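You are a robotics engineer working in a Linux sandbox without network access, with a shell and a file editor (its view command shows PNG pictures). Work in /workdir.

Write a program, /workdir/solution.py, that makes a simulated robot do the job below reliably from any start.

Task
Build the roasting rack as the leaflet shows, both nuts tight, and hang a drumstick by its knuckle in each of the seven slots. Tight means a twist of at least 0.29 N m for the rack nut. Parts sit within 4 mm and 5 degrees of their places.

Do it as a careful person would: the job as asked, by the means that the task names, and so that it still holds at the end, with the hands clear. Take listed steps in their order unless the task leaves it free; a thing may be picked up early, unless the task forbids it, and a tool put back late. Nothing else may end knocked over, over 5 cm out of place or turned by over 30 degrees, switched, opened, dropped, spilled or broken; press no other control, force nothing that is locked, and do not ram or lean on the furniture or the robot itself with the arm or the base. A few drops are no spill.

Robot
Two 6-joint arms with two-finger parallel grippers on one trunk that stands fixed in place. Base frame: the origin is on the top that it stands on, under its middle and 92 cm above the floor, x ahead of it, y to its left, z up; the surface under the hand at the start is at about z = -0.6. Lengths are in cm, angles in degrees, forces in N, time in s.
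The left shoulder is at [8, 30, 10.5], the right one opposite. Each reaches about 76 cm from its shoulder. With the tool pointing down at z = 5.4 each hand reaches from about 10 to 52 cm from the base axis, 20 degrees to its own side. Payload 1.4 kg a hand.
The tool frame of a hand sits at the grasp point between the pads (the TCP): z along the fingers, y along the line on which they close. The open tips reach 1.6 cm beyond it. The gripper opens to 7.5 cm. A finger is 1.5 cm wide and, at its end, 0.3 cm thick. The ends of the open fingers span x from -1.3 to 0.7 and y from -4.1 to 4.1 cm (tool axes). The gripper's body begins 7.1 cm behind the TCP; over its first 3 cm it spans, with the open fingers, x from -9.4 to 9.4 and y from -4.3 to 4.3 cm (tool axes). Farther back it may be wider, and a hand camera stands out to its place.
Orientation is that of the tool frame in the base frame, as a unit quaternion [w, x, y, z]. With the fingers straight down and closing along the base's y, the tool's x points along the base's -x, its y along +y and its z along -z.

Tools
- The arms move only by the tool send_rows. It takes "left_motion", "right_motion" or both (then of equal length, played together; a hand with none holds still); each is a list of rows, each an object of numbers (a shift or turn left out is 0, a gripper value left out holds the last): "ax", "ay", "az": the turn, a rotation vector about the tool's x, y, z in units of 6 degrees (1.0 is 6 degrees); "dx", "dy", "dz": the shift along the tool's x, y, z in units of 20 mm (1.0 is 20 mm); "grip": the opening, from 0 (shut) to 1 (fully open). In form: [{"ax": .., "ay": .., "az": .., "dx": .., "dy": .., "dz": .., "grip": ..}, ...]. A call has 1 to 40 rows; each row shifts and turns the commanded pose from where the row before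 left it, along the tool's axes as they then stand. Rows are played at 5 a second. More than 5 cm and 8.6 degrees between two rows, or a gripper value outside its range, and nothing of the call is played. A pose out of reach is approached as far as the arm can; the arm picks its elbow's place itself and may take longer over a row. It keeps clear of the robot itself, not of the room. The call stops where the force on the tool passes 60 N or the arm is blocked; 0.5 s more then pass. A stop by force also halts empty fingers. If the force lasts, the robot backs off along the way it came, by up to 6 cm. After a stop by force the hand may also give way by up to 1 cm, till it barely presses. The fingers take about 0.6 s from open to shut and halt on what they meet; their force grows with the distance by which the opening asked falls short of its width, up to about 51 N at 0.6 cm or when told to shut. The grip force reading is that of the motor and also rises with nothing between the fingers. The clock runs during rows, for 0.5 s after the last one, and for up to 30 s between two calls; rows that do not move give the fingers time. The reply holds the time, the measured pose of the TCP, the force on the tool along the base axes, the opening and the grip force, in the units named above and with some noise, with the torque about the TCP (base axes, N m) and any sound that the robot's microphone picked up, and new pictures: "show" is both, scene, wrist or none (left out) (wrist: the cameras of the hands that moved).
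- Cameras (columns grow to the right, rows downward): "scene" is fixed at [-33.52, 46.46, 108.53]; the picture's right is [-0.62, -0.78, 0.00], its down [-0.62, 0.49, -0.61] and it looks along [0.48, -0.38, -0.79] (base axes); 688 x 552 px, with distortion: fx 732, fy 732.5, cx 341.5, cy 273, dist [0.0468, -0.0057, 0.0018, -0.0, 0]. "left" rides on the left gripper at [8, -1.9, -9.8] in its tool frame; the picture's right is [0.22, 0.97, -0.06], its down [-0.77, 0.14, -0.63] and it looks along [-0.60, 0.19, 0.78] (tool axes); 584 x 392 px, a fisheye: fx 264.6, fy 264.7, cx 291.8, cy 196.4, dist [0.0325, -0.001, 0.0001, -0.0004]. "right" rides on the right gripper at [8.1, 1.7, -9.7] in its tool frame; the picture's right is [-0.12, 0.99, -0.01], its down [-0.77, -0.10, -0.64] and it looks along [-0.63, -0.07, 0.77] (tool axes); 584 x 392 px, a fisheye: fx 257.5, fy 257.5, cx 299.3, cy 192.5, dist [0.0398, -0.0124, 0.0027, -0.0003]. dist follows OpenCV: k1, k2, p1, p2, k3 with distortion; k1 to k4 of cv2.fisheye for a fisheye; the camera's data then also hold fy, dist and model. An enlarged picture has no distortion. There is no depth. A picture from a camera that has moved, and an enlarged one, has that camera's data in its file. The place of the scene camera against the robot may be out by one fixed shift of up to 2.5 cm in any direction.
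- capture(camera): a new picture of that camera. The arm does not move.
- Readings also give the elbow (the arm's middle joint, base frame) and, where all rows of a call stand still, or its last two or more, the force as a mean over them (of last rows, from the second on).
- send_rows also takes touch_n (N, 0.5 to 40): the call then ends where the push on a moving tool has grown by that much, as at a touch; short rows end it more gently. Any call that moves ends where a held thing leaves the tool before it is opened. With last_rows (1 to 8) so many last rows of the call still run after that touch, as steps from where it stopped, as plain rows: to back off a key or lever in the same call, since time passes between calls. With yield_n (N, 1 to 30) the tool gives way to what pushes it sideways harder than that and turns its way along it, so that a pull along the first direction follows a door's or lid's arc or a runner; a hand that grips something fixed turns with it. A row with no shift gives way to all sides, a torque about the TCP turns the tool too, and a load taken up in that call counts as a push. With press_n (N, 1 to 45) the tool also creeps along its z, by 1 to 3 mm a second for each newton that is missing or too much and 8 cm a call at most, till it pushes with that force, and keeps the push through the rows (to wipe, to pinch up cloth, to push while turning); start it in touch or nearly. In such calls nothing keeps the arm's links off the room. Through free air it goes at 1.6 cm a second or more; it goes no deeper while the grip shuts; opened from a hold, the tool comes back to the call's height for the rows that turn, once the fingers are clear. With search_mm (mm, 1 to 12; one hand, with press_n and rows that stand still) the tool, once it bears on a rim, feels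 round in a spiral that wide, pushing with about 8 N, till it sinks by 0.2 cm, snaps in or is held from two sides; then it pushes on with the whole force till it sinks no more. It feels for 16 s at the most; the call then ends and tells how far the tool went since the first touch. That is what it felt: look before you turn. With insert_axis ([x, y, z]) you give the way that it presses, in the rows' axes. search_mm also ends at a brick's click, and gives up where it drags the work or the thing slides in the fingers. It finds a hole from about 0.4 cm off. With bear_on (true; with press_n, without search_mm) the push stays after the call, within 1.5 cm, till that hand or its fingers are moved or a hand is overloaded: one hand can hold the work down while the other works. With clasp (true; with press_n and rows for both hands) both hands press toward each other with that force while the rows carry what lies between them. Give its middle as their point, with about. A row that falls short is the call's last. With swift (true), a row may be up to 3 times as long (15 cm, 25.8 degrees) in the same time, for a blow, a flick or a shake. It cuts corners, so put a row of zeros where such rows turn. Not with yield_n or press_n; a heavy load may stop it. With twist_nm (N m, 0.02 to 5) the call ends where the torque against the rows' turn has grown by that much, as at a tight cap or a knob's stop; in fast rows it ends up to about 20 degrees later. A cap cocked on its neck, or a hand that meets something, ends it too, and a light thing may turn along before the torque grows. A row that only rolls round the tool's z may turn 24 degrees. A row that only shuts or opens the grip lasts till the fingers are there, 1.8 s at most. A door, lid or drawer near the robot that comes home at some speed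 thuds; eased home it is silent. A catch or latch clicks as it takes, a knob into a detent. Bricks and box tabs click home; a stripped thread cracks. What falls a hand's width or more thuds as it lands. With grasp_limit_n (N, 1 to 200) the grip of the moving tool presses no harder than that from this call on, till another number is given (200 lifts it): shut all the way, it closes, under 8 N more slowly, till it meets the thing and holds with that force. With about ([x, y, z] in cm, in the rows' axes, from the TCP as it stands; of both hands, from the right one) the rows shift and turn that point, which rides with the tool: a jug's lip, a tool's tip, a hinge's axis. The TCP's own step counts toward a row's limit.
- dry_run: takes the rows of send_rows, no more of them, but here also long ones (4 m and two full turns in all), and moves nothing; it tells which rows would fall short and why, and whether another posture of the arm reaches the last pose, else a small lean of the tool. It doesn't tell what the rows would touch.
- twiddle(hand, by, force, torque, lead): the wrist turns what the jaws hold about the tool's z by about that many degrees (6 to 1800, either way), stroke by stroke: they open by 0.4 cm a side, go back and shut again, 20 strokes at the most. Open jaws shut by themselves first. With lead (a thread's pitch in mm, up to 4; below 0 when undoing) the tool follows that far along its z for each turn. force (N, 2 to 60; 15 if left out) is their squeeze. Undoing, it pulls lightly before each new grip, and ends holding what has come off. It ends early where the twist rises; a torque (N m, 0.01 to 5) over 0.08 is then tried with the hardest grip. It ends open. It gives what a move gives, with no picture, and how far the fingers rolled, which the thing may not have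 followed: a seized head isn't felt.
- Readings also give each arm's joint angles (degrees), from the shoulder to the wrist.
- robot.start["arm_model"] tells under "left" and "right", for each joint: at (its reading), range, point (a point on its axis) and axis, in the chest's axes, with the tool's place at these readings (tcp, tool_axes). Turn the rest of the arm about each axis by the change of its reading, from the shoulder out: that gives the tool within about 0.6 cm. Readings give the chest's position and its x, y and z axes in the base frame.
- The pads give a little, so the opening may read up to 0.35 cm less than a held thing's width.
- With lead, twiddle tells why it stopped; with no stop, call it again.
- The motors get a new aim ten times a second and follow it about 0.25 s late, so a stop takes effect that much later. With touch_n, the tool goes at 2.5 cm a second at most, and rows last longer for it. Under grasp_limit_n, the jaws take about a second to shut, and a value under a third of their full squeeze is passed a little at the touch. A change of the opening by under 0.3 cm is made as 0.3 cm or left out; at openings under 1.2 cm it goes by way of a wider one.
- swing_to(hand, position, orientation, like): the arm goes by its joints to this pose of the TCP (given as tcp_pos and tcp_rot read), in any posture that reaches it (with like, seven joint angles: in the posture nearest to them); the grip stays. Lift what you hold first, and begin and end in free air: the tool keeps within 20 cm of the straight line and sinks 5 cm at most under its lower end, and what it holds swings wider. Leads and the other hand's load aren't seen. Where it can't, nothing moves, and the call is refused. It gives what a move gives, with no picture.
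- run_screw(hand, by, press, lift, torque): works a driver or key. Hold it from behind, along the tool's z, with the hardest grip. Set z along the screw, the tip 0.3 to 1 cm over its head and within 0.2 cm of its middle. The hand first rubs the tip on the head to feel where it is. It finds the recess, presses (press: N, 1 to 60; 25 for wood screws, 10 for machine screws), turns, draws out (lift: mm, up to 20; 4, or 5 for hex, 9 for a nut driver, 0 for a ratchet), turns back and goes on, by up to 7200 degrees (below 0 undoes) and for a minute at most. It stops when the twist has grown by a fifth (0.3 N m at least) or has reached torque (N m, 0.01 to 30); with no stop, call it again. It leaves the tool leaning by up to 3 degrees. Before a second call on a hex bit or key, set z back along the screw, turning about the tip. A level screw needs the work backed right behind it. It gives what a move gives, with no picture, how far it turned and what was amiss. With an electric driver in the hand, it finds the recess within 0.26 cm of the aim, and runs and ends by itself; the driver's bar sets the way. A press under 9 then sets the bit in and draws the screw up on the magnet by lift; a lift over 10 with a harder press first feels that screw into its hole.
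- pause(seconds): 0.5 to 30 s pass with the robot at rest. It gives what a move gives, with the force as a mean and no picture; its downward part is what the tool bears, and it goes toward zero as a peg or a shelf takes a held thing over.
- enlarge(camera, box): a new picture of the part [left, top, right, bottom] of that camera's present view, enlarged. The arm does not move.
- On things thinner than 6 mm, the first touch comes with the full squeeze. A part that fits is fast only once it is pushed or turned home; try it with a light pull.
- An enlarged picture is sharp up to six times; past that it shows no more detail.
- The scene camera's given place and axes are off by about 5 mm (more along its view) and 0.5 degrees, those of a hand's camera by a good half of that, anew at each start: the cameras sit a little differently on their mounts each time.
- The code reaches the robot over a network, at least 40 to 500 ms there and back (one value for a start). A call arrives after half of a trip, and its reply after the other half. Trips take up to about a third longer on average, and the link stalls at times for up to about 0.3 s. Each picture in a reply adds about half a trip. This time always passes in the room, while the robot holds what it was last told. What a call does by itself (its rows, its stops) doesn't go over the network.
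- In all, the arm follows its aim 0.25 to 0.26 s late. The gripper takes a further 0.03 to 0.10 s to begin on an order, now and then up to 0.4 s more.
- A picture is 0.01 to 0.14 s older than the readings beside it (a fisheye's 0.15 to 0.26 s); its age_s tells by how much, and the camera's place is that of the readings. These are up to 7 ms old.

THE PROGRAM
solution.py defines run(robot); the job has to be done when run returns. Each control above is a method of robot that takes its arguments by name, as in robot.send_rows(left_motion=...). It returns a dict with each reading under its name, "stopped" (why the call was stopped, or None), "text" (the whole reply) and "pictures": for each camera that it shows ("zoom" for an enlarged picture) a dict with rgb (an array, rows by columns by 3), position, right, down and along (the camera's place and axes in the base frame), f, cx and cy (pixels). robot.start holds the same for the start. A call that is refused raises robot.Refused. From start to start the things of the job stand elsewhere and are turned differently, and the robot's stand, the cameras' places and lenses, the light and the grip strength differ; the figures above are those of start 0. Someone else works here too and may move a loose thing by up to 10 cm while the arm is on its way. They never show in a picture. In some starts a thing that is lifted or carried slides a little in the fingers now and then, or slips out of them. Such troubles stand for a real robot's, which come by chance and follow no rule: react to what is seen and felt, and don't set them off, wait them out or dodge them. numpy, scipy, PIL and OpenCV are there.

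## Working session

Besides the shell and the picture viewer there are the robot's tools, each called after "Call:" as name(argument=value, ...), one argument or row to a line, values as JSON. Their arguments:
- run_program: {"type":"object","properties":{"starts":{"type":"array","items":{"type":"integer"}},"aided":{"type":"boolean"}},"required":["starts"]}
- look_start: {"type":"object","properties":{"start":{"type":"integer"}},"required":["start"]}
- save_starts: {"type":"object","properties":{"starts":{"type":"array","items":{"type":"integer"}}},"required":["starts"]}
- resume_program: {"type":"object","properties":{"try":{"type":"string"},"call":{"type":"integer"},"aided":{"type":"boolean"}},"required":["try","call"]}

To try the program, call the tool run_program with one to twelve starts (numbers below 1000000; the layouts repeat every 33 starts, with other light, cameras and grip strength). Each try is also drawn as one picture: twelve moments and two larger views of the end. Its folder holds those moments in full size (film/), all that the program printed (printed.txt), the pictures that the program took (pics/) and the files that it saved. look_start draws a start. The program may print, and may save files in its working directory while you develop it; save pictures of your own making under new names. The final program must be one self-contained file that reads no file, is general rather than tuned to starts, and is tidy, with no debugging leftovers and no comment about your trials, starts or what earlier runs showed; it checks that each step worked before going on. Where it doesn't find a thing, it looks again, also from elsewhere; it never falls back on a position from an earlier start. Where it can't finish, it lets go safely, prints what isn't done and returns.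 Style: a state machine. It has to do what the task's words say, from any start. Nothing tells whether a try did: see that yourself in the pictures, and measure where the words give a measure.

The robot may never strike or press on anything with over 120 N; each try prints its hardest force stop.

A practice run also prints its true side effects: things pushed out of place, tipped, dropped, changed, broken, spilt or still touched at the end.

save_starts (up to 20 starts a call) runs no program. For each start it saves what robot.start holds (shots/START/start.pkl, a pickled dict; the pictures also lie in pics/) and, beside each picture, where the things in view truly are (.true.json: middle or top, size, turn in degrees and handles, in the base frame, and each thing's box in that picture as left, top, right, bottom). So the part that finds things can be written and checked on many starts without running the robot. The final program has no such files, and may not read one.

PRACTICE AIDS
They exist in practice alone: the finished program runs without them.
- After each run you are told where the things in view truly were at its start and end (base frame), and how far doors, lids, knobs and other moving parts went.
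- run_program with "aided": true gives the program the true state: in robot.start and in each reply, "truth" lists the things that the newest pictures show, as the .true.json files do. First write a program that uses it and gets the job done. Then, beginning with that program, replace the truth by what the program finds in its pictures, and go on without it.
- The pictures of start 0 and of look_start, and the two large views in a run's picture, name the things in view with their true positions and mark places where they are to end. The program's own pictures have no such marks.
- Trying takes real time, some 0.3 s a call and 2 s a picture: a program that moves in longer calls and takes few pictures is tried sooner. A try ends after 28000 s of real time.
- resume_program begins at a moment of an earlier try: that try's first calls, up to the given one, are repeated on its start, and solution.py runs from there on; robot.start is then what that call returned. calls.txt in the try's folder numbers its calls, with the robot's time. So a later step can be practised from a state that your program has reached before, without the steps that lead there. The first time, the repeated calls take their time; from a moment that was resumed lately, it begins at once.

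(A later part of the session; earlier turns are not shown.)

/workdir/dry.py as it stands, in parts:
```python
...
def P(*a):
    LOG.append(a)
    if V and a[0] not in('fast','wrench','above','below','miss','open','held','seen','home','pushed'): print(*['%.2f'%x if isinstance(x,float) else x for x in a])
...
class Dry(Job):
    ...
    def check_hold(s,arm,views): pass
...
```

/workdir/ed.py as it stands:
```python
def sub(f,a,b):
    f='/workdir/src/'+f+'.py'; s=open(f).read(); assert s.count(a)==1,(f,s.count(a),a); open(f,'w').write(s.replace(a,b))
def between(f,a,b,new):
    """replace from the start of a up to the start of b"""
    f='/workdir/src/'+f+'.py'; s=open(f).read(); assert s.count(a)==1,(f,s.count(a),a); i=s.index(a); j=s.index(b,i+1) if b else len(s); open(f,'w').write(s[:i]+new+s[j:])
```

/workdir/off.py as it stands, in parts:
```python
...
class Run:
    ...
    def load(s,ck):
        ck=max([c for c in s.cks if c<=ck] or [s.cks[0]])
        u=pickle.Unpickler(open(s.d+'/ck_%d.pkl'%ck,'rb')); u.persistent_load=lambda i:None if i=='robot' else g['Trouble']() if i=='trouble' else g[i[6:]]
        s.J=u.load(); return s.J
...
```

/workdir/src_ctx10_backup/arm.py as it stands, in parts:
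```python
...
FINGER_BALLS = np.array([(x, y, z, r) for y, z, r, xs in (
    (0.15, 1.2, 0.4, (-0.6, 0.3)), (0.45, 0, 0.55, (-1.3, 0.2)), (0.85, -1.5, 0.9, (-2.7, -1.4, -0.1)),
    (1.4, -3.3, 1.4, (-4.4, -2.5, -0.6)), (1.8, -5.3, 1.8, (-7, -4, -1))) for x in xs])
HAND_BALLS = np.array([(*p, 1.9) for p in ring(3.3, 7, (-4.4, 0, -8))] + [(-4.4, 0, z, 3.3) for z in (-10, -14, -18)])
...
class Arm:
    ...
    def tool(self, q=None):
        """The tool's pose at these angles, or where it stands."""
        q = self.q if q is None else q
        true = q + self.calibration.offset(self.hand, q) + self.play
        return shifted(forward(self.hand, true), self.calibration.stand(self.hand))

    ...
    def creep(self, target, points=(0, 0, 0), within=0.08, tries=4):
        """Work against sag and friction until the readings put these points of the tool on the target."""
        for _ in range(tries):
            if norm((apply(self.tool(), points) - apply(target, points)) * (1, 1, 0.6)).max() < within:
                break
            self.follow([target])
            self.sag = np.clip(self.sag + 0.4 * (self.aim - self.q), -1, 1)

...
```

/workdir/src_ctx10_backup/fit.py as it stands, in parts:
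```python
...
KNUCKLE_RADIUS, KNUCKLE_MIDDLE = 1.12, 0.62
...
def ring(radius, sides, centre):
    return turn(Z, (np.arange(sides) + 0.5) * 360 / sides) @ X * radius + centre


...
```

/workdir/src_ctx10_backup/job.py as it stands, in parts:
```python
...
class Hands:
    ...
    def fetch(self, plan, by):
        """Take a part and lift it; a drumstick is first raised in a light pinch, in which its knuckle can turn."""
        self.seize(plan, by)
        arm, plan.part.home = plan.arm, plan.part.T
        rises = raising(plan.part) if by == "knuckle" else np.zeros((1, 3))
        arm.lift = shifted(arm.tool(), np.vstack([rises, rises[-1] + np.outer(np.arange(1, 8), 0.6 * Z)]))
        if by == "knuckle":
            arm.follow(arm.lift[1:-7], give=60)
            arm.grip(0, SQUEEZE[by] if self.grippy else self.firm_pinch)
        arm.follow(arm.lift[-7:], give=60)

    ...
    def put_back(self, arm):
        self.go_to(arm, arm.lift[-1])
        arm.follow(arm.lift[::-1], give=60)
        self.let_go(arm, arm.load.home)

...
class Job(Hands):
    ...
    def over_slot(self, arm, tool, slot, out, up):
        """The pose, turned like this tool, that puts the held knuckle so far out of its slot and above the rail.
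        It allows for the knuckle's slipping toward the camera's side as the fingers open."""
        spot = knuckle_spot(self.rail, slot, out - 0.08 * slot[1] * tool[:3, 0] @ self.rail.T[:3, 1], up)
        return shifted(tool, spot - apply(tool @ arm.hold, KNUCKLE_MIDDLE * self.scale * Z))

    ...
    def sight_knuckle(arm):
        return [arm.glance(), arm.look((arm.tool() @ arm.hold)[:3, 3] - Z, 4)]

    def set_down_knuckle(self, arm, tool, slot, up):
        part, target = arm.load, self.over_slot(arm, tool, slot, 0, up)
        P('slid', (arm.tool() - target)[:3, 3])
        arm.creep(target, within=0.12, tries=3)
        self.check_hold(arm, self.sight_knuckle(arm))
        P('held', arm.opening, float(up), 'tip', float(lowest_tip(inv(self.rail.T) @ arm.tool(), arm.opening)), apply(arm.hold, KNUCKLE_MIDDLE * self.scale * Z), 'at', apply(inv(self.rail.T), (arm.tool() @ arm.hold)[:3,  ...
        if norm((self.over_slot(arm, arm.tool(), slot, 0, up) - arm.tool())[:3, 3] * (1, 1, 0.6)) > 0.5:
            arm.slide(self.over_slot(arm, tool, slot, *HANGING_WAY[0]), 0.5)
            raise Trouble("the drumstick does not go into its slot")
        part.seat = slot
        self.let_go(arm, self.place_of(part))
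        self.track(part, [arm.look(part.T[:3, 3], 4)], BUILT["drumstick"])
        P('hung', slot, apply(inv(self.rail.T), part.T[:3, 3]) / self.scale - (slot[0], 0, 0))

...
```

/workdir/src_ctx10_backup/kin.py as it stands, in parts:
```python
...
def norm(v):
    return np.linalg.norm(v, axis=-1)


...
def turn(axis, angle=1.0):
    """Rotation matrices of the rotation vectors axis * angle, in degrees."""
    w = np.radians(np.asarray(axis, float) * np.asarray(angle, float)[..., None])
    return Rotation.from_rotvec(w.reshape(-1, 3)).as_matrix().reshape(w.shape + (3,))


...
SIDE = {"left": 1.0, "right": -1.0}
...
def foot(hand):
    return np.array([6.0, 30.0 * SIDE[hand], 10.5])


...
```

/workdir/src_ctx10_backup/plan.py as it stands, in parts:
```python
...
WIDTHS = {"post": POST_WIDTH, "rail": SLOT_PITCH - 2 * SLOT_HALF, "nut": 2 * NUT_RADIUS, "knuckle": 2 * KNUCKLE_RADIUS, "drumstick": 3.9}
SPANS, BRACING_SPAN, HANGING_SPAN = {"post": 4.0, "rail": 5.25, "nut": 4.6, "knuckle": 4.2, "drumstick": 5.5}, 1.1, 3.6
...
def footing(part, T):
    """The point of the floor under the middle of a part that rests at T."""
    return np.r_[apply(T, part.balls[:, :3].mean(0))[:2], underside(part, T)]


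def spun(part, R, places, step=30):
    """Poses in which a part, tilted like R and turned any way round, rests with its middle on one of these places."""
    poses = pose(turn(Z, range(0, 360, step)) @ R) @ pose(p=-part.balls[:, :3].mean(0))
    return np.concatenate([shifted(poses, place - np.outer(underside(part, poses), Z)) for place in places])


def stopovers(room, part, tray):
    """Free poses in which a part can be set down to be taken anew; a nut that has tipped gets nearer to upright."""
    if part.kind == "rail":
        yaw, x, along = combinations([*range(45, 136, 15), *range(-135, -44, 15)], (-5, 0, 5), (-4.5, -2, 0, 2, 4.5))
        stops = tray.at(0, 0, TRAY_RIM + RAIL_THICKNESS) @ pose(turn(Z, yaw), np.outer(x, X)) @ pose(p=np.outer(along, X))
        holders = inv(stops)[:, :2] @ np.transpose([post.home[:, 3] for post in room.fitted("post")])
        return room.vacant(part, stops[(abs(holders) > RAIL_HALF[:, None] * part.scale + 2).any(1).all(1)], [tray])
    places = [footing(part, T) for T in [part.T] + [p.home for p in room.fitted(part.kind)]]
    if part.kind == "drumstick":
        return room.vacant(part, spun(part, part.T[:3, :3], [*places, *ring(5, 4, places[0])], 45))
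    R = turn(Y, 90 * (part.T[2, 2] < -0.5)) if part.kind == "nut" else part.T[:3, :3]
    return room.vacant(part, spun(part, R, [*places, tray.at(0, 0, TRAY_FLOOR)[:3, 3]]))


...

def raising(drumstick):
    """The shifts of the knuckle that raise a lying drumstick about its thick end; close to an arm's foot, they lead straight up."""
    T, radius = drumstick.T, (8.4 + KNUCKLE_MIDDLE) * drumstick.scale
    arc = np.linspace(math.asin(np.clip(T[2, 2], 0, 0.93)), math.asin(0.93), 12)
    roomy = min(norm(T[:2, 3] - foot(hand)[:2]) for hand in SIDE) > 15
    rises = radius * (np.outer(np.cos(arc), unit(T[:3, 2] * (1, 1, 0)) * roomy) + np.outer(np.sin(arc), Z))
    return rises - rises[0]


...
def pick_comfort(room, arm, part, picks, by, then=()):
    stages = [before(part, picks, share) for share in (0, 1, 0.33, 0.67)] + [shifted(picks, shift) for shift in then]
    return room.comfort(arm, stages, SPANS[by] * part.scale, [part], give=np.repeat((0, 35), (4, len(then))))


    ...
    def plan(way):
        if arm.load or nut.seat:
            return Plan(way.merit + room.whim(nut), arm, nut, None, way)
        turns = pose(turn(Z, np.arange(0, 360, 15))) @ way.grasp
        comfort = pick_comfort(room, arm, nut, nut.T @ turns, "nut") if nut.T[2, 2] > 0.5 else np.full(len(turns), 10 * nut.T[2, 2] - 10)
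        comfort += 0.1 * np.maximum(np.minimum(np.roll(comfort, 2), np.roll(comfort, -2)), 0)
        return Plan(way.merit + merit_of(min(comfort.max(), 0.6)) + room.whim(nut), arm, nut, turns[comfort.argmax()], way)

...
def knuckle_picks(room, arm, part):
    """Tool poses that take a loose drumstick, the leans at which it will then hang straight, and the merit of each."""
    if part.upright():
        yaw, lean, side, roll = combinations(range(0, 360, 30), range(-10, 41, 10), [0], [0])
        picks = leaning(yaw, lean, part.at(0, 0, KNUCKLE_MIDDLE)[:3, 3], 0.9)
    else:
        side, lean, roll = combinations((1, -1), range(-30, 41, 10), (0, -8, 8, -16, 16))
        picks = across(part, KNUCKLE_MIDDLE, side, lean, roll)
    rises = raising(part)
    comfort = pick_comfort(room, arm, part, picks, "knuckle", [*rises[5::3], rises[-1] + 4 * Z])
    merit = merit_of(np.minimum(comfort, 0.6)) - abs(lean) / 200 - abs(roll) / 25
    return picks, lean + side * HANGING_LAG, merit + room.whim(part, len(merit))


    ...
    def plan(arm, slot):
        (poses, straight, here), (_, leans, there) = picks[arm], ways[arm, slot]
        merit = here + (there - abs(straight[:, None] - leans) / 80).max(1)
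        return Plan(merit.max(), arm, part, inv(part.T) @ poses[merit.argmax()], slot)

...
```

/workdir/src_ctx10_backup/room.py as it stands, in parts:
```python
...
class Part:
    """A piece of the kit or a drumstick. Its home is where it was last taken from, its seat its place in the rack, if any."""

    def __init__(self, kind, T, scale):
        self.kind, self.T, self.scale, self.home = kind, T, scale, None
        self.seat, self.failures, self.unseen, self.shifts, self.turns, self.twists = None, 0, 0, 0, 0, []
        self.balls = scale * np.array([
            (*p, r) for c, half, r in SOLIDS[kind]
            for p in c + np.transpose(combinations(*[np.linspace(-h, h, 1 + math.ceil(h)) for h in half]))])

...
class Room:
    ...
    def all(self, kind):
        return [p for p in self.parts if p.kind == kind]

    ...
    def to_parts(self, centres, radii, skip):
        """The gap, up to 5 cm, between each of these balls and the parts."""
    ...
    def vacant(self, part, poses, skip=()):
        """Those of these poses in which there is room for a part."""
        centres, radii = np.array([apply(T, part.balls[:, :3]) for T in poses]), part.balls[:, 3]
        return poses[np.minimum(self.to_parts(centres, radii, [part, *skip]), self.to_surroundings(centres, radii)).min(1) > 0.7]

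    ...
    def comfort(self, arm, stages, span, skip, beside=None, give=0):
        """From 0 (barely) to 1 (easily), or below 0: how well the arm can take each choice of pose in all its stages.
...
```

View /tmp/m.png

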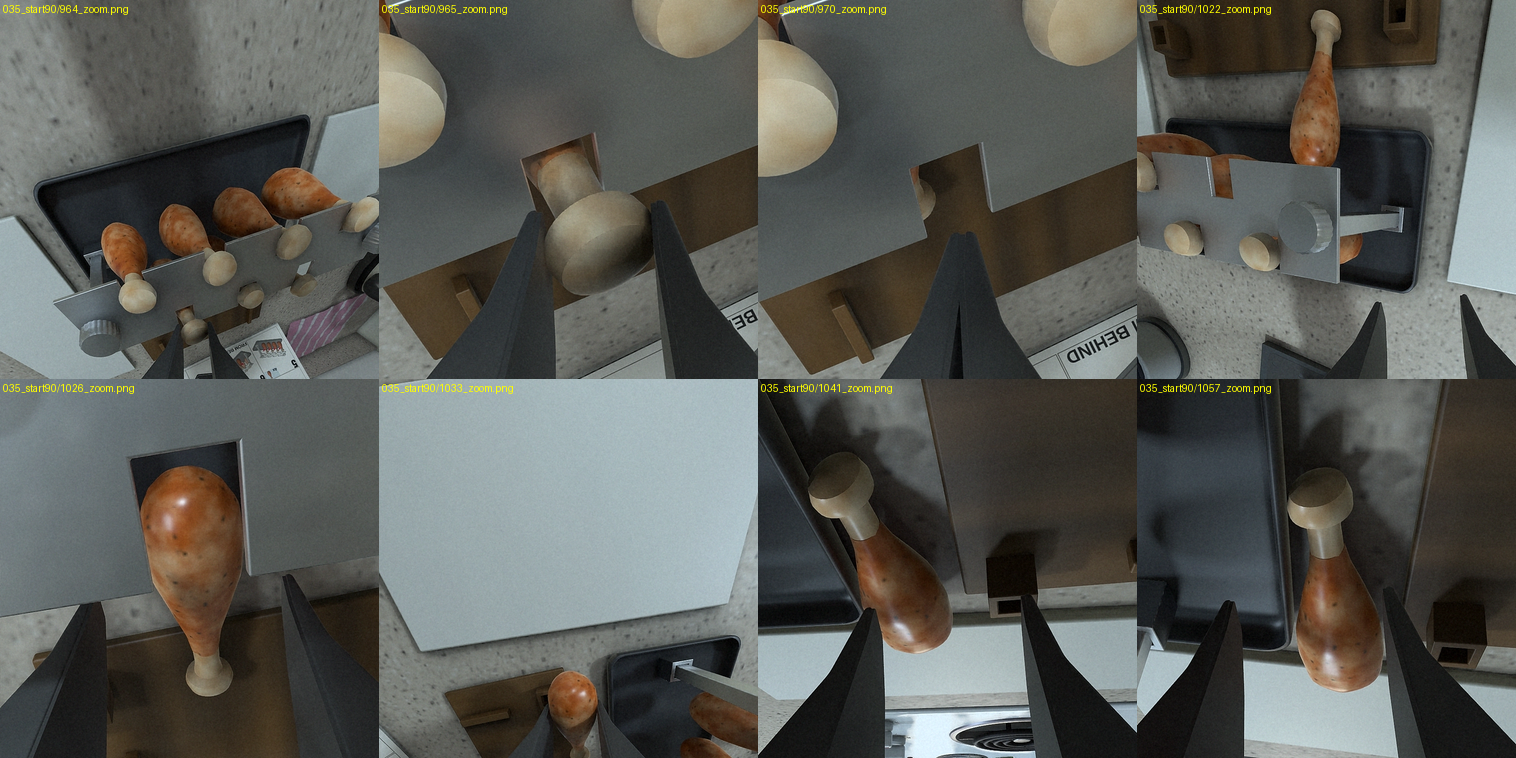

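```bash
cd /workdir && cat src/arm.py
```

```text
# --------------------------------------------------------------------- arms
class Trouble(Exception):
    """A step did not go as planned."""


class Barred(Trouble):
    def __init__(self, arm):
        super().__init__(f"the {arm.hand} arm fell short")
        self.arm = arm


FULL_OPENING = 7.5
FRICTION, STIFFNESS = np.array([0.15, 0.55, 0.52, 0.35, 0.3, 0.27]), np.array([80, 80, 75, 10, 10, 10])
FINGER_BALLS = np.array([(x, y, z, r) for y, z, r, xs in (
    (0.15, 1.2, 0.4, (-0.6, 0.3)), (0.45, 0, 0.55, (-1.3, 0.2)), (0.85, -1.5, 0.9, (-2.7, -1.4, -0.1)),
    (1.4, -3.3, 1.4, (-4.4, -2.5, -0.6)), (1.8, -5.3, 1.8, (-7, -4, -1))) for x in xs])
HAND_BALLS = np.array([(*p, 1.9) for p in ring(3.3, 7, (-4.4, 0, -8))] + [(-4.4, 0, z, 3.3) for z in (-10, -14, -18)])
N_HAND_BALLS = 2 * len(FINGER_BALLS) + len(HAND_BALLS) + 3
LINK_BALLS = {1: np.array([(0, 0, z, 4.5) for z in (17, 24)]),
              2: np.array([(x, 0, 5.5, 4.2) for x in (2, 8, 14, 20, 24.5)]),
              3: np.array([(0, 0, -6, 4.5), (4, 0, -6, 4.0), (-4, 0, -6, 4.0)])}
WIDE = (0, -0.85), 1.1


def dangle(tool, hold):
    """The pose into which a drumstick swings when its knuckle is held lightly."""
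    y, knuckle = tool[..., :3, 1], (tool @ hold @ (0, 0, KNUCKLE_MIDDLE, 1))[..., :3]
    x = unit(np.cross(y, Z))
    return pose(np.stack([x, y, np.cross(x, y)], -1), knuckle - KNUCKLE_MIDDLE * np.cross(x, y))


class Arm:
    """One arm. Its joint angles are those of the motors; its poses are the true ones."""

    def __init__(self, robot, hand, calibration):
        self.robot, self.hand, self.calibration, self.other = robot, hand, calibration, None
        self.lens, self.reply = robot.start["pictures"][hand], robot.start
        self.aim = self.sent = self.q
        self.span, self.squeeze, self.sag, self.play = FULL_OPENING, 200, np.zeros(6), np.zeros(6)
        self.load = self.by = self.hold = self.grasped = self.lift = self.wide = None
        self.rest, self.idle_twists, self.trail, self.refusals = np.array([0.0, -20, 84, 86, 0, 0]), [0.06], [self.aim], []

    @property
    def q(self):
        return inverse(self.hand, read_pose(self.reply, self.hand))

    @property
    def opening(self):
        return self.reply[self.hand + "_opening"]

    @property
    def grip_force(self):
        return self.reply[self.hand + "_finger_force"]

    @property
    def force(self):
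        return np.array(self.reply.get(self.hand + "_mean force") or self.reply[self.hand + "_wrist_force"])

    @property
    def torque(self):
        return np.array(self.reply[self.hand + "_ft_torque"])

    def tool(self, q=None):
        """The tool's pose at these angles, or where it stands."""
        q = self.q if q is None else q
        true = q + self.calibration.offset(self.hand, q) + self.play
        return shifted(forward(self.hand, true), self.calibration.stand(self.hand))

    def angles(self, poses):
        q = inverse(self.hand, shifted(poses, -self.calibration.stand(self.hand))) - self.play
        return q - self.calibration.offset(self.hand, q - self.calibration.offset(self.hand, q))

    def nearest(self, poses, give=15):
        """Joint angles along poses; at a joint's limit the tool keeps its place and turns by up to so many degrees."""
        def misfit(q, target):
            off = inv(target) @ self.tool(q)
            return np.r_[60 * off[:3, 3], turn_of(off) * (1.4, 1, 1)]

        path = np.vstack([self.aim, self.angles(poses)])
        for k in np.nonzero(slack(path[1:]) < 0)[0]:
            guess = np.clip(path[k + 1] if slack(path[k + 1]) > -30 else path[k], LOW, HIGH)
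            fit = optimize.least_squares(misfit, guess, bounds=(LOW, HIGH), args=(poses[k],), ftol=1e-3, max_nfev=25)
            if norm(fit.fun) > give:
                raise Trouble("a pose is out of reach")
            path[k + 1] = fit.x
        return path[1:]

    def balls(self, q, span=None):
        """Centres and radii of balls over the fingers (tips first), hand and links; with no span given also over the load."""
        load = self.load if span is None else None
        finger = FINGER_BALLS + (0, (max(self.span, self.opening) if span is None else span) / 2, 0, 0)
        eye = self.calibration.camera(self.hand)[:3, 3]
        hand = [np.stack([finger, finger * (1, -1, 1, 1)], 1).reshape(-1, 4), HAND_BALLS,
                np.c_[np.linspace(eye + (0.8, 0, -0.7), (2, 0, -12.5), 3), [1.6, 1.4, 1.4]]]
        if load:
            hand.append(np.c_[apply(self.hold, load.balls[:, :3]), load.balls[:, 3]])
        frames, groups = chain(self.hand, q + self.calibration.offset(self.hand, q)), {6: np.vstack(hand), **LINK_BALLS}
        centres = [g[:, :3] @ frames[k][..., :3, :3].swapaxes(-1, -2) + frames[k][..., None, :3, 3] for k, g in groups.items()]
        radii = [g[:, 3] for g in groups.values()]
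        if load and self.by == "knuckle":
            hanging = dangle(frames[6], self.hold)
            centres.append(load.balls[:, :3] @ hanging[..., :3, :3].swapaxes(-1, -2) + hanging[..., None, :3, 3])
            radii.append(load.balls[:, 3])
        return np.concatenate(centres, -2) + self.calibration.stand(self.hand), np.concatenate(radii)

    def send(self, path, span=None, lead=0.0, swift=False):
        """Play a row for each of these joint angles, led by so many degrees; the first row sets the fingers' span."""
        orders = np.vstack([self.sent, np.clip(path + self.sag + lead, LOW - 0.4, HIGH + 0.4)])
        poses, longest = forward(self.hand, orders), np.array([4.8, 8.3]) * (3 if swift else 1)
        poses = np.concatenate([poses[:1]] + [line(a, b, *longest) for a, b in zip(poses, poses[1:])])
        steps = inv(poses[:-1]) @ poses[1:]
        rows = [dict(zip(("ax", "ay", "az", "dx", "dy", "dz"), map(float, r)))
                for r in np.c_[turn_of(steps) / 6, steps[:, :3, 3] / 2]]
        if span is not None:
            self.span, self.trail, rows[0]["grip"] = span, [], float(np.clip(span / FULL_OPENING, 0, 1))
        self.wide = None
        for first in range(0, len(rows), 40):
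            self.reply = self.robot.send_rows(swift=swift, grasp_limit_n=self.squeeze,
                                              **{self.hand + "_motion": rows[first:first + 40]})
            if self.reply["stopped"] or "out of reach" in self.reply["text"]:
                trouble = Trouble(self.reply["stopped"]) if self.reply["stopped"] else Barred(self)
                self.trail += list(path[:effort(np.array(path), self.q).argmin()])
                self.start_afresh(self.reply)
                self.other.start_afresh(self.reply)
                raise trouble
        self.aim, self.sent, self.trail = np.array(path[-1]), orders[-1], [*self.trail, *path][-12:]

    def start_afresh(self, reply):
        """After a call of either arm that ended early, make the pose that is read the one from which the next rows start."""
        self.reply = reply
        self.aim = self.sent = self.q
        with contextlib.suppress(self.robot.Refused):
            self.reply = self.robot.swing_to(hand=self.hand, position=reply[self.hand + "_tcp_pos"],
                                             orientation=reply[self.hand + "_tcp_rot"])

    def back_out(self):
        """Go back along the last stretch of the way."""
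        self.send([self.aim, *self.trail[:-13:-1]])

    def wait(self, rows=2):
        self.send([self.aim] * rows, lead=self.sent - self.aim - self.sag)

    def grip(self, span, squeeze=200):
        self.squeeze = squeeze
        self.send([self.aim], span, self.sent - self.aim - self.sag)

    def pinch(self, width, squeeze):
        """Shut the fingers lightly. They keep the force of their first touch, so it may take some goes from close by."""
        for gap in (0, *(0.38, 0.35, 0.41) * 3):
            if gap:
                self.grip(self.opening + gap, 1)
            for limit in (1, 2, 4):
                self.grip(0, limit)
                if self.opening < width + 0.25:
                    break
            if self.grip_force < squeeze + 1.4:
                break
        self.squeeze = squeeze

    def sweep(self, way):
        """Go through joint angles, starting and ending each stretch softly."""
        corners, path, speed = np.vstack([self.aim, way]), [], 2.5 if self.load else 4.0
        for a, b in zip(corners, corners[1:]):
            poses = forward(self.hand, np.linspace(a, b, 9))
            steps = inv(poses[:-1]) @ poses[1:]
            length = np.maximum(norm(steps[:, :3, 3]), norm(turn_of(steps)) / 1.8).sum()
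            pace = np.minimum(np.arange(1, math.ceil(length / speed) + 3), 3.0)
            pace = np.cumsum(np.minimum(pace, pace[::-1]))
            path.append(a + np.outer(pace / pace[-1], b - a))
        self.play = np.zeros(6)
        self.send(np.vstack(path))

    def follow(self, poses, swift=False, give=15, press=0.0):
        """Go through poses, each joint led by what its friction holds it back.

        To press, the joints are led so that the tool would sink by so many cm and pushes straight down where it can't."""
        path = self.nearest(np.asarray(poses), give)
        moved = path - np.vstack([[self.q] * 3, path])[:-3]
        rise = (forward(self.hand, path[:, None] + np.eye(6) / 2) - forward(self.hand, path[:, None] - np.eye(6) / 2))[..., 2, 3]
        bearing = rise / STIFFNESS * (-press / (rise ** 2 / STIFFNESS).sum(1))[:, None]
        self.send(path, lead=FRICTION * np.tanh(moved / 0.15) + bearing, swift=swift)

    def slide(self, target, step=1.0, give=15):
        self.follow(line(self.tool(self.aim), target, step), give=give)

    def bear(self, target, press):
        self.slide(target, 0.2)
        self.follow([target] * 4, press=press * np.arange(1, 5) / 4)

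    def circle(self, centre, radius, press):
        self.follow(shifted(centre, [*ring(radius, 10, 0)[np.arange(11) % 10], (0, 0, 0)]), press=press)

    def creep(self, target, points=(0, 0, 0), within=0.08, tries=4):
        """Work against sag and friction until the readings put these points of the tool on the target."""
        for _ in range(tries):
            if norm((apply(self.tool(), points) - apply(target, points)) * (1, 1, 0.6)).max() < within:
                break
            self.follow([target])
            self.sag = np.clip(self.sag + 0.4 * (self.aim - self.q), -1, 1)

    def picture(self, centre, half):
        reply = self.robot.enlarge(camera=self.hand, box=zoom_box(self.lens, centre, half))
        return self.calibration.view(reply["pictures"]["zoom"], self.hand, self.opening)

    def glance(self):
        """A wide picture from where the hand stands; it also tells the joints' play."""
        if self.wide is None:
            self.wide = self.picture(*WIDE)
            self.calibration.locate(self.wide)
            self.play = self.wide.play
        return self.wide

    def look(self, points, margin=1.0):
        """A picture that is enlarged on these points."""
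        wide = self.glance()
        seen = apply(inv(wide.T), np.reshape(points, (-1, 3)))
        depth = np.maximum(seen[:, 2:], 0.45 * norm(seen)[:, None])
        lo, hi = ((seen[:, :2] - margin) / depth).min(0), ((seen[:, :2] + margin) / depth).max(0)
        hi[1] = max(hi[1], 2 * WIDE[0][1] - lo[1])
        view = self.picture((lo + hi) / 2, np.clip((hi - lo).max() / 2, 0.25, 1.4))
        self.calibration.place(view, wide.play)
        view.doubt = wide.doubt
        return view
```

```bash
cd /workdir && cat > rel.py <<'E'
import glob,re,sys,numpy as np
np.set_printoptions(precision=2,suppress=True,linewidth=200)
num=lambda s:[float(x) for x in re.findall(r'-?\d+\.\d*|-?\d+',s)]
rows=[]
for f in sorted(sum((glob.glob('runs/%s/out.txt'%g) for g in sys.argv[1:]),[])):
    up=held=None
    for l in open(f):
        if ' upright ' in l: up=num(l)
        elif ' held ' in l and 'TROUBLE' not in l: held=num(l)
        elif held and up and (' hung ' in l or 'TROUBLE' in l or ' caught ' in l or 'settle' in l):
            y=abs(num(l)[-2]) if ' hung ' in l else 9 if 'not where' in l else np.nan
            rows.append((f.split('/')[1],[held[0],up[1],up[3],held[-3],abs(held[-2]),held[-1],np.sign(held[-2]),y])); held=None
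A=np.array([r[1] for r in rows]); print(len(A))
for n,r in rows:
    if r[-1]>2.45: print(n,np.array(r))
for lo,hi in((0,.5),(.5,.7),(.7,.9),(.9,1.1),(1.1,3)):
    m=(A[:,5]>=lo)&(A[:,5]<hi); ok=m&(A[:,7]<5)
    print('drop',lo,hi,m.sum(),'fell',(A[m,7]==9).sum(),'shift mean %.2f sd %.2f'%((A[ok,7]-A[ok,4]).mean(),(A[ok,7]-A[ok,4]).std()))
for lo,hi in((0,.1),(.1,.2),(.2,.3),(.3,1)):
    m=(abs(A[:,2])>=lo)&(abs(A[:,2])<hi); ok=m&(A[:,7]<5)
    print('tilt',lo,hi,m.sum(),'fell',(A[m,7]==9).sum(),'shift mean %.2f sd %.2f'%((A[ok,7]-A[ok,4]).mean(),(A[ok,7]-A[ok,4]).std()))
ok=A[:,7]<5; print('hung',np.percentile(A[ok,7],[2,10,50,90,98]),'at',np.percentile(A[:,4],[2,10,50,90,98]))
E
python rel.py '030_*' '031_*' '035_*' '036_*'; sed -n 120,226p src/room.py
```

```text
199
030_start59 [775.    28.6   -0.1   -0.24   1.86   0.91  -1.     9.  ]
031_start83 [1227.     32.24    0.      0.12    1.66    0.57   -1.      9.  ]
035_start90 [831.    28.84   0.29  -0.08   1.91   1.14   1.     2.96]
035_start90 [911.    13.08   0.37   0.01   2.14   1.14   1.     9.  ]
drop 0 0.5 33 fell 0 shift mean -0.04 sd 0.10
drop 0.5 0.7 16 fell 1 shift mean 0.01 sd 0.12
drop 0.7 0.9 41 fell 0 shift mean 0.10 sd 0.18
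drop 0.9 1.1 56 fell 1 shift mean 0.07 sd 0.17
drop 1.1 3 53 fell 1 shift mean 0.16 sd 0.24
tilt 0 0.1 146 fell 1 shift mean 0.07 sd 0.18
tilt 0.1 0.2 43 fell 1 shift mean 0.10 sd 0.13
tilt 0.2 0.3 7 fell 0 shift mean 0.40 sd 0.42
tilt 0.3 1 3 fell 1 shift mean nan sd nan
hung [1.6  1.67 1.9  2.16 2.33] at [1.59 1.66 1.8  2.08 2.41]
        return -self.to_parts(apply(T, part.balls[:, :3]), part.balls[:, 3], [part, *skip]).min()

    def vacant(self, part, poses, skip=()):
        """Those of these poses in which there is room for a part."""
        centres, radii = np.array([apply(T, part.balls[:, :3]) for T in poses]), part.balls[:, 3]
        return poses[np.minimum(self.to_parts(centres, radii, [part, *skip]), self.to_surroundings(centres, radii)).min(1) > 0.7]

    def gaps(self, arm, q, span=None, skip=(), beside=None):
        """Gaps by row of joint angles, kind of obstacle and ball of the arm.

        The other arm is at rest, or at all the angles given beside. A missing post or rack may stand anywhere."""
        def from_upper(shoulder):
            offsets = (centres - shoulder[:, None, :3, 3]) @ shoulder[:, :3, :3]
            return norm(offsets - np.clip(offsets, 0, UPPER * Z)) - radii - 5.6

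        other, frames, (centres, radii) = arm.other, chain(arm.hand, q), arm.balls(q, span)
        beside = other.rest[None] if beside is None else beside
        (others, sizes), spare = other.balls(beside, FULL_OPENING), 3.5 if norm(beside - other.rest).max() <= 1 else 1
        apart = spatial.distance.cdist(centres.reshape(-1, 3), others.reshape(-1, 3)) - np.tile(sizes, len(others))
        apart = np.minimum(apart.min(1).reshape(len(q), -1) - radii - spare, from_upper(chain(other.hand, beside[:1])[1]))
        wrists = spatial.distance.cdist(frames[4][:, :3, 3], chain(other.hand, beside)[4][:, :3, 3]).min(1, keepdims=True)
        wrist_out = ((frames[5] - frames[0])[:, :3, 3] * frames[0][:, :3, 0]).sum(1)
        floor = POST_LENGTH + 2 if any(p.kind in ("post", "tray") for p in self.missing) else BOARD
        itself = np.where(np.arange(len(radii)) < N_HAND_BALLS, from_upper(frames[1]), wrist_out[:, None] - 2)
        gaps = np.stack([self.to_parts(centres, radii, [arm.load, *skip]), self.to_surroundings(centres, radii),
                         centres[..., 2] - floor - radii, apart, wrists - WRISTS_APART + 0 * radii, itself], 1)
        berths = [berth * (norm(centres[:, :N_HAND_BALLS] - place).mean(1) < 7) for place, berth in arm.refusals]
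        gaps[:, 3:] -= np.max([np.zeros(len(q)), *berths], 0)[:, None, None]
        return gaps

    def note_refusal(self, arm):
        """The robot let the arm come no nearer to itself than this, so like poses of the hand get a wider berth."""
        known, arm.refusals = arm.refusals, []
        gap = self.gaps(arm, arm.q[None], beside=arm.other.aim[None])[0, 3:].min()
        arm.refusals = [*known, (arm.balls(arm.q)[0][:N_HAND_BALLS], np.clip(gap + 1, 0, 4))]

    def clearance(self, arm, q):
        return self.gaps(arm, q).min((1, 2))

    def comfort(self, arm, stages, span, skip, beside=None, give=0):
        """From 0 (barely) to 1 (easily), or below 0: how well the arm can take each choice of pose in all its stages.

        In a stage with give, the joints may fall short by so many degrees."""
        angles = [arm.angles(poses) for poses in stages]
        comfort = np.minimum((slack(np.array(angles)).T + give).min(1) / 12, 1)
        for q in angles:
            live = comfort > 0
            if live.any():
                gaps = self.gaps(arm, q[live], span, skip, beside).min(1)
                gaps[:, :len(TIP_ALLOWANCE)] += TIP_ALLOWANCE
                comfort[live] = np.minimum(comfort[live], gaps.min(1) / 1.5)
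        return comfort

    def roomy(self, arm, poses):
        """Joint angles for those of these poses that lie in free air, and their indices."""
        q = arm.angles(poses)
        k = np.nonzero(slack(q) > 2)[0]
        k = k[self.clearance(arm, q[k]) > 2.5] if len(k) else k
        return q[k], k

    def route(self, arm, goal):
        """Joint angles that lead to the goal through free air; near its ends the way may be as tight as they are."""
        ends, beside = np.array([arm.aim, goal]), arm.other.aim[None]
        room, trees = self.gaps(arm, ends, beside=beside).min(2), ([ends[:1]], [ends[1:]])

        def allowed(q, margin):
            needed = (room - 0.3 + 0.05 * margin * effort(q[:, None], ends)[..., None]).min(1)
            return (self.gaps(arm, q, beside=beside).min(2) > np.minimum(needed, margin)).all(1)

        def free(a, b, margin):
            q = np.linspace(a, b, 3 + int(effort(a, b)))
            return allowed(q[::5], margin).all() and allowed(q, margin).all()

        def shortened(way, margin):
            k = next(k for k in range(len(way) - 1, 0, -1) if k == 1 or free(way[0], way[k], margin))
            return [way[k]] + (shortened(way[k:], margin) if k < len(way) - 1 else [])

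        if free(*ends, 2):
            return [goal]
        for margin, spread in zip(*combinations((2, 1, 1, 0.6, 0.6), (6, 12, 25, 45))):
            aside = self.random.normal(0, spread, (600, 6)) * (1, 1, 1, 0.5, 0.5, 1) * (self.random.random((600, 6)) < 0.6)
            aside[:, 3] -= aside[:, 1] + aside[:, 2]
            twigs = [self.random.choice([way[-1] for way in tree], 200) for tree in trees]
            vias = np.clip(self.random.permutation(np.vstack([np.linspace(*ends, 200), *twigs])) + aside, LOW + 1, HIGH - 1)
            vias = vias[allowed(vias, margin + 0.3)][:80]
            for via in vias[np.argsort(effort(vias[:, None], ends).sum(1))]:
                ways = []
                for tree in trees:
                    way = min(tree, key=lambda w: effort(w[-1], via))
                    if free(way[-1], via, margin):
                        ways.append(np.vstack([way, via]))
                        tree.append(ways[-1])
                if len(ways) == 2:
                    return shortened(np.vstack([ways[0], ways[1][-2::-1]]), margin)
        raise Trouble("there is no free way")

    def viewpoints(self, arm, target, side, reach):
        """Joint angles from which the camera sees the target from about that side and distance, with their faults."""
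        n = 1200
        sides = unit(unit(side) + self.random.normal(0, 0.25, (n, 3)))
        eyes = target + sides * reach * self.random.uniform(0.85, 1.4, (n, 1))
        rays = unit(np.c_[self.random.uniform(-0.3, 0.3, n), self.random.uniform(-0.75, -0.45, n), np.ones(n)])
        aimed = turn(unit(np.cross(sides, rays)), np.degrees(np.arccos(-(rays * sides).sum(1))))
        cameras = pose(turn(sides, self.random.uniform(0, 360, n)) @ aimed, eyes)
        q, k = self.roomy(arm, cameras @ inv(arm.calibration.camera(arm.hand)))
        faults = norm(eyes[k] - target - unit(side) * reach) + 0.03 * norm(q - arm.aim) + 10 * bool(arm.load)
        return [(fault, arm, angles) for fault, angles in zip(faults, q)]/workdir/rel.py:21: RuntimeWarning: Mean of empty slice.
  print('tilt',lo,hi,m.sum(),'fell',(A[m,7]==9).sum(),'shift mean %.2f sd %.2f'%((A[ok,7]-A[ok,4]).mean(),(A[ok,7]-A[ok,4]).std()))
numpy/_core/_methods.py:144: RuntimeWarning: invalid value encountered in scalar divide
  ret = ret.dtype.type(ret / rcount)
numpy/_core/_methods.py:222: RuntimeWarning: Degrees of freedom <= 0 for slice
  ret = _var(a, axis=axis, dtype=dtype, out=out, ddof=ddof,
numpy/_core/_methods.py:180: RuntimeWarning: invalid value encountered in divide
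  arrmean = um.true_divide(arrmean, div, out=arrmean,
numpy/_core/_methods.py:214: RuntimeWarning: invalid value encountered in scalar divide
  ret = ret.dtype.type(ret / rcount)
```

```bash
cd /workdir && cat > /tmp/e.py <<'E'
import sys; sys.path.insert(0,'/workdir')
from ed import *
sub('plan','''    return room.comfort(arm, stages, SPANS[by] * part.scale, [part], give=np.repeat((0, 35), (4, len(then))))
''','''    comfort = room.comfort(arm, stages, SPANS[by] * part.scale, [part], give=np.repeat((0, 35), (4, len(then))))
    tips = np.vstack([finger_balls(span * part.scale)[:8] for span in np.linspace(WIDTHS[by], SPANS[by], 3)])
    closing = room.to_parts(tips[:, :3] @ picks[:, :3, :3].swapaxes(1, 2) + picks[:, None, :3, 3], tips[:, 3], [part])
    return np.minimum(comfort, 0.4 + 1.5 * closing.min(1))
''')
sub('arm','''def dangle(tool, hold):''','''def finger_balls(span):
    """Balls over both fingers in the tool's frame, the tips first."""
    finger = FINGER_BALLS + (0, span / 2, 0, 0)
    return np.stack([finger, finger * (1, -1, 1, 1)], 1).reshape(-1, 4)


def dangle(tool, hold):''')
sub('arm','''        finger = FINGER_BALLS + (0, (max(self.span, self.opening) if span is None else span) / 2, 0, 0)
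''','')
sub('arm','''[np.stack([finger, finger * (1, -1, 1, 1)], 1).reshape(-1, 4), HAND_BALLS,''','''[finger_balls(max(self.span, self.opening) if span is None else span), HAND_BALLS,''')
sub('arm','''            if self.grip_force < squeeze + 1.4:
''','''            if self.grip_force < squeeze + 1.4 or self.opening > width + 0.3:
''')
between('plan','def raising(drumstick):','    rises = radius','''def raising(room, drumstick):
    """The shifts of the knuckle that raise a lying drumstick about its thick end.

    Close to an arm's foot or to the rack they lead straight up, so that the meat is drawn along."""
    T, radius = drumstick.T, (8.4 + KNUCKLE_MIDDLE) * drumstick.scale
    arc, top = np.linspace(math.asin(np.clip(T[2, 2], 0, 0.93)), math.asin(0.93), 12), T[:3, 3] + radius * (Z - T[:3, 2])
    roomy = min(norm(T[:2, 3] - foot(hand)[:2]) for hand in SIDE) > 15 and room.to_parts(top[None], np.zeros(1), [drumstick])[0] > 4
''')
sub('plan','rises = raising(part)','rises = raising(room, part)')
sub('job','raising(plan.part)','raising(self.room, plan.part)')
sub('room','''    """A piece of the kit or a drumstick. Its home is where it was last taken from, its seat its place in the rack, if any."""''',
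'''    """A piece of the kit or a drumstick. Its homes are the poses it was taken from, its seat its place in the rack, if any."""''')
sub('room','self.kind, self.T, self.scale, self.home = kind, T, scale, None','self.kind, self.T, self.scale, self.homes = kind, T, scale, []')
sub('job','''        arm, plan.part.home = plan.arm, plan.part.T
''','''        arm = plan.arm
        plan.part.homes.append(plan.part.T)
''')
sub('job','arm.load.home)','arm.load.homes[-1])')
sub('plan','post.home[:, 3]','post.homes[0][:, 3]')
between('plan','''    places = [footing(part, T) for T in''','''    R = turn(Y, 90 *''','''    homes = [p.homes[0] for p in room.all(part.kind) if p.homes]
    if part.kind == "drumstick" and part.homes:
        return room.vacant(part, np.concatenate([spun(part, T[:3, :3], [footing(part, T)], 180) for T in homes]))
    places = [footing(part, T) for T in [part.T, *homes]]
    if part.kind == "drumstick":
        return room.vacant(part, spun(part, part.T[:3, :3], [*places, *ring(5, 4, places[0])], 45))
''')
sub('job','''        part, target = arm.load, self.over_slot(arm, tool, slot, 0, up)
        P('slid', (arm.tool() - target)[:3, 3])
        arm.creep(target, within=0.12, tries=3)
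        self.check_hold(arm, self.sight_knuckle(arm))
''','''        """Let a knuckle drop into its slot; it skids outward the more, the higher and the more tilted the hand holds it."""
        part, out = arm.load, max(-0.14 * (up - 0.3) - 0.3 * abs(tool[2, 1]), -0.22)
        arm.creep(self.over_slot(arm, tool, slot, out, up), within=0.12, tries=3)
        self.check_hold(arm, self.sight_knuckle(arm))
        arm.creep(self.over_slot(arm, tool, slot, out, up), within=0.17, tries=2)
''')
sub('job','''self.over_slot(arm, arm.tool(), slot, 0, up) - arm.tool()''','''self.over_slot(arm, arm.tool(), slot, out, up) - arm.tool()''')
E
python /tmp/e.py; grep -n "\.home\b" src/{job,plan,room}.py dry.py drop.py; grep -n -A8 "def raising" src/plan.py | tail -3; grep -n -B3 -A3 "R = turn(Y, 90" src/plan.py; cat dry.py dry.sh; ./lg.sh 035_start98 0 3000 | grep -a "TROUBLE\|STATE [^c]\| ease\|adopt" | cut -c1-110 | tail -n +14 | head -70
```

```text
127-    roomy = min(norm(T[:2, 3] - foot(hand)[:2]) for hand in SIDE) > 15 and room.to_parts(top[None], np.zeros(1), [drumstick])[0] > 4
128-    rises = radius * (np.outer(np.cos(arc), unit(T[:3, 2] * (1, 1, 0)) * roomy) + np.outer(np.sin(arc), Z))
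129-    return rises - rises[0]
80-    places = [footing(part, T) for T in [part.T, *homes]]
81-    if part.kind == "drumstick":
82-        return room.vacant(part, spun(part, part.T[:3, :3], [*places, *ring(5, 4, places[0])], 45))
83:    R = turn(Y, 90 * (part.T[2, 2] < -0.5)) if part.kind == "nut" else part.T[:3, :3]
84-    return room.vacant(part, spun(part, R, [*places, tray.at(0, 0, TRAY_FLOOR)[:3, 3]]))
85-
86-
# dry.py starts... : run the state machine on a perfect kinematic robot with true part poses (no vision)
import sys,json,glob,pickle,time,os
import numpy as np
np.set_printoptions(precision=1,suppress=True,linewidth=200)
exec(''.join(open('/workdir/src/%s.py'%x).read() for x in 'kin cam fit find arm room plan job'.split()))
V=int(os.environ.get('V',0)); LOG=[]
def P(*a):
    LOG.append(a)
    if V and a[0] not in('fast','wrench','above','below','miss','open','held','seen','home','pushed'): print(*['%.2f'%x if isinstance(x,float) else x for x in a])
def checkpoint(*a): pass
class Fake:
    class Refused(Exception): pass
    def __init__(s,n):
        s.start=pickle.load(open(f'/workdir/shots/{n%33}/start.pkl','rb')); s.T={h:forward(h,np.array([0,-8,82,84,0,0.])) for h in SIDE}; s.op={h:7.5 for h in SIDE}
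        s.rows=0; s.worst=np.full(6,9.)
    def reply(s):
        r=dict(stopped=None,text='')
        for h in SIDE:
            x,y,z,w=Rotation.from_matrix(s.T[h][:3,:3]).as_quat()
            r.update({h+'_tcp_pos':s.T[h][:3,3],h+'_tcp_rot':[w,x,y,z],h+'_opening':s.op[h],h+'_finger_force':2,h+'_wrist_force':[0,0,0],h+'_ft_torque':[0,0,.6 if hasattr(s,'J') and s.J.part and s.J.part.turns>5.5 else .06]})
        return r
    def send_rows(s,swift,grasp_limit_n,**m):
        (k,rows),=m.items(); h=k[:-7]
        for row in rows:
            s.T[h]=s.T[h]@pose(turn(np.array([row['ax'],row['ay'],row['az']])*6),np.array([row['dx'],row['dy'],row['dz']])*2); s.rows+=1
            if 'grip' in row: s.op[h]=row['grip']*7.5 or WIDTHS[getattr(s.J,'by','nut') if s.J.part.kind=='drumstick' else s.J.part.kind]*s.J.scale
            q=inverse(h,s.T[h])
            if slack(q)<-2.5: P('LIMIT',h,q)
        return s.reply()
class NoView:
    doubt=0.03
    def __getattr__(s,n): return lambda *a,**k:s
Arm.glance=Arm.look=lambda s,*a:NoView()
best_views=lambda v,*a:v
_sweep=Arm.sweep
def sweep(s,way):
    J=s.robot.J; c=np.vstack([s.aim,way]); q=np.vstack([np.linspace(a,b,12) for a,b in zip(c,c[1:])])
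    G=J.room.gaps(s,q,beside=s.other.aim[None]).min((0,2)); s.robot.worst=np.minimum(s.robot.worst,G)
    if G.min()<0: P('TIGHT',s.hand,J.state,G)
    if len(way)>1: P('vias',len(way)-1,int(effort(c[1:],c[:-1]).sum()),int(effort(c[0],c[-1])))
    if s.load and s.by=='knuckle':
        for x in q: swing(s,s.tool(x))
    _sweep(s,way)
Arm.sweep=sweep
def swing(a,tool):
    g=lean_of(tool[2,:3]); lam=max(a.lam,12) if a.squeeze>3 else a.lam; a.alpha=np.clip(a.alpha,g-lam,g+lam)
class Dry(Job):
    def rise(s):
        
        for a in s.arms: a.reply=a.robot.reply(); a.aim=a.sent=a.q
        n=s.n; th={}; rnd=s.rnd=np.random.default_rng(n)
        for f in glob.glob(f'/workdir/shots/{n%33}/pics/*.true.json'):
            for t in json.load(open(f))['things']: th[t['name'],tuple(t['centre'])]=t
        s.calibration.errors=s.calibration.errors+np.tile(ERROR_SPREAD*np.r_[np.ones(6),np.zeros(15)],2)*rnd.normal(0,1,42)
        tr=next(t for t in th.values() if t['name']=='drip tray'); s.scale=k=tr['size'][0]/29.2; z0=tr['foot_top_z'][0]
        floor=grid(*SPACE,1.0,0); s.room.tall=0*floor[...,0]
        for t in th.values():
            c=np.array(t['centre'])-z0*Z; nm=t['name']
            if nm=='kettle': s.room.tall=25.*(np.minimum(norm(floor[...,:2]-c[:2])-10,norm(floor[...,:2]-t['handles'][0][:2])-4)<0)
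            if 'yaw' not in t: continue
            R=turn(Z,t['yaw']); lo,hi=np.array(t['foot_top_z'])-z0
            if nm=='drip tray': p=s.tray=Part('tray',pose(R,c*(1,1,0)),k); p.seat=0
            elif nm=='slotted rail': p=s.rail=Part('rail',pose(R@turn(Z,180*rnd.integers(2)),(*c[:2],hi)),k)
            elif nm in('rack post','rack nut'): p=Part(nm[5:],pose(R,(*c[:2],lo)),k)
            elif nm=='chicken drumstick': p=Part('drumstick',pose(turn(Z,t['yaw']-90)@turn(Y,95),c)@pose(p=4.55*k*Z),k)
            else: continue
            s.room.parts.append(p)
        s.room.fence(); s.room.choose_rests(); P("rest",[a.rest[0] for a in s.arms]); s.setup(); return 'choose'
    def setup(s): pass
    def track(s,*a,**k): pass
    def grips(s,*a): return True
    def search(s):
        s.room.parts.append(s.room.missing.pop(0)); return 'choose'
    def seize(s,plan,by):
        s.by=by; Job.seize(s,plan,by); a=plan.arm; a.alpha=lean_of(a.hold[:3,2]); a.lam=s.rnd.choice([2,10,20,40])
    def check_hold(s,arm,views): pass
    def past_load(s,arm,views): return views
    def check_swing(s,arm,views):
        swing(arm,arm.tool()); T=leaning(0,arm.alpha,np.zeros(3),0.); arm.hold=inv(T)@dangle(T,arm.grasped); return True
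def test(n,cls=Dry):
    LOG.clear(); r=Fake(n); r.J=J=cls(r); J.n=n; t=time.process_time()
    import io,contextlib
    with contextlib.redirect_stdout(sys.stdout if V else io.StringIO()): J.run()
    m=' '.join('%s%s%.1f'%(a[1][0],a[3][0].upper(),a[4]) for a in LOG if a[0]=='fetch')
    tr=collections.Counter(str(a[2])[:28] for a in LOG if a[0]=='TROUBLE')
    print(n,m,'st',['%d%s'%(a[1]-a[2],'' if a[4] is None else 'b') for a in LOG if a[0]=='stroke'],'NB'*sum(a[0]=='NO BRACE' for a in LOG),'up',sum(a[0]=='upright' for a in LOG),r.worst,'lim',sum(a[0]=='LIMIT' for a in LOG),'%ds'%(time.process_time()-t),dict(tr) or '',flush=True)
    return J
MOST_TROUBLES=6; FRICTION=FRICTION*0
if __name__=='__main__':
    for n in sys.argv[1:]: test(int(n))
#!/bin/bash
# dry.sh offset : all 33 layouts
cd /workdir; export OMP_NUM_THREADS=1; o=${1:-0}; (python ${2:-dry.py} $(seq $o $((o+16))) > /tmp/d1.txt 2>&1 &  python ${2:-dry.py} $(seq $((o+17)) $((o+32))) > /tmp/d2.txt 2>&1; wait); cat /tmp/d1.txt /tmp/d2.txt | sed -E -e 's/  */ /g' -e 's/[pnk][LR](0\.[7-9]|[12]\.[0-9]) //g' -e 's/lim 0 //'
[65] STATE search
[74] adopt drumstick [25.02 -54.51 10.93] [-0.19 0. 0.98] 0.35 0.67
[74] STATE search
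[83] STATE search
[94] STATE search
[101] STATE search
[111] adopt drumstick [19.8 -63.33 2.03] [0.05 -0.99 -0.09] 0.51 0.84
[111] STATE stand_post
[143] STATE stand_post
[325] TROUBLE stand_post the post does not go in
[325] STATE recover
[327] STATE stand_post
[365] STATE lay_rail
[401] STATE fit_nut
[593] STATE fit_nut
[633] STATE fit_nut
[679] STATE fit_nut
[691] TROUBLE fit_nut stopped in row 7 (right hand): the held thing left the tool; the commanded pose is now t
[691] STATE recover
[693] STATE search
[701] adopt nut [36.14 -33.36 0.79] [-0. 0. 1.] 0.56 0.84
[701] STATE fit_nut
[874] STATE hang_drumstick
[915] STATE hang_drumstick
[968] STATE hang_drumstick
[1009] TROUBLE hang_drumstick the drumstick does not go into its slot
[1009] STATE recover
[1010] STATE hang_drumstick
[1033] STATE hang_drumstick
[1064] TROUBLE hang_drumstick a pose is out of reach
[1064] STATE recover
[1065] STATE hang_drumstick
[1106] STATE hang_drumstick
[1110] TROUBLE hang_drumstick the drumstick is not where it was
[1110] STATE recover
[1110] STATE search
[1119] adopt drumstick [27.12 -63.01 1.96] [0.06 -0.99 -0.1] 0.56 0.92
[1119] STATE hang_drumstick
[1160] STATE hang_drumstick
[1204] STATE hang_drumstick
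[1267] STATE reseat_drumstick
[1302] STATE reseat_drumstick
[1338] STATE reseat_drumstick
[1380] STATE reseat_drumstick
[1417] STATE reseat_drumstick
[1457] STATE finish
```

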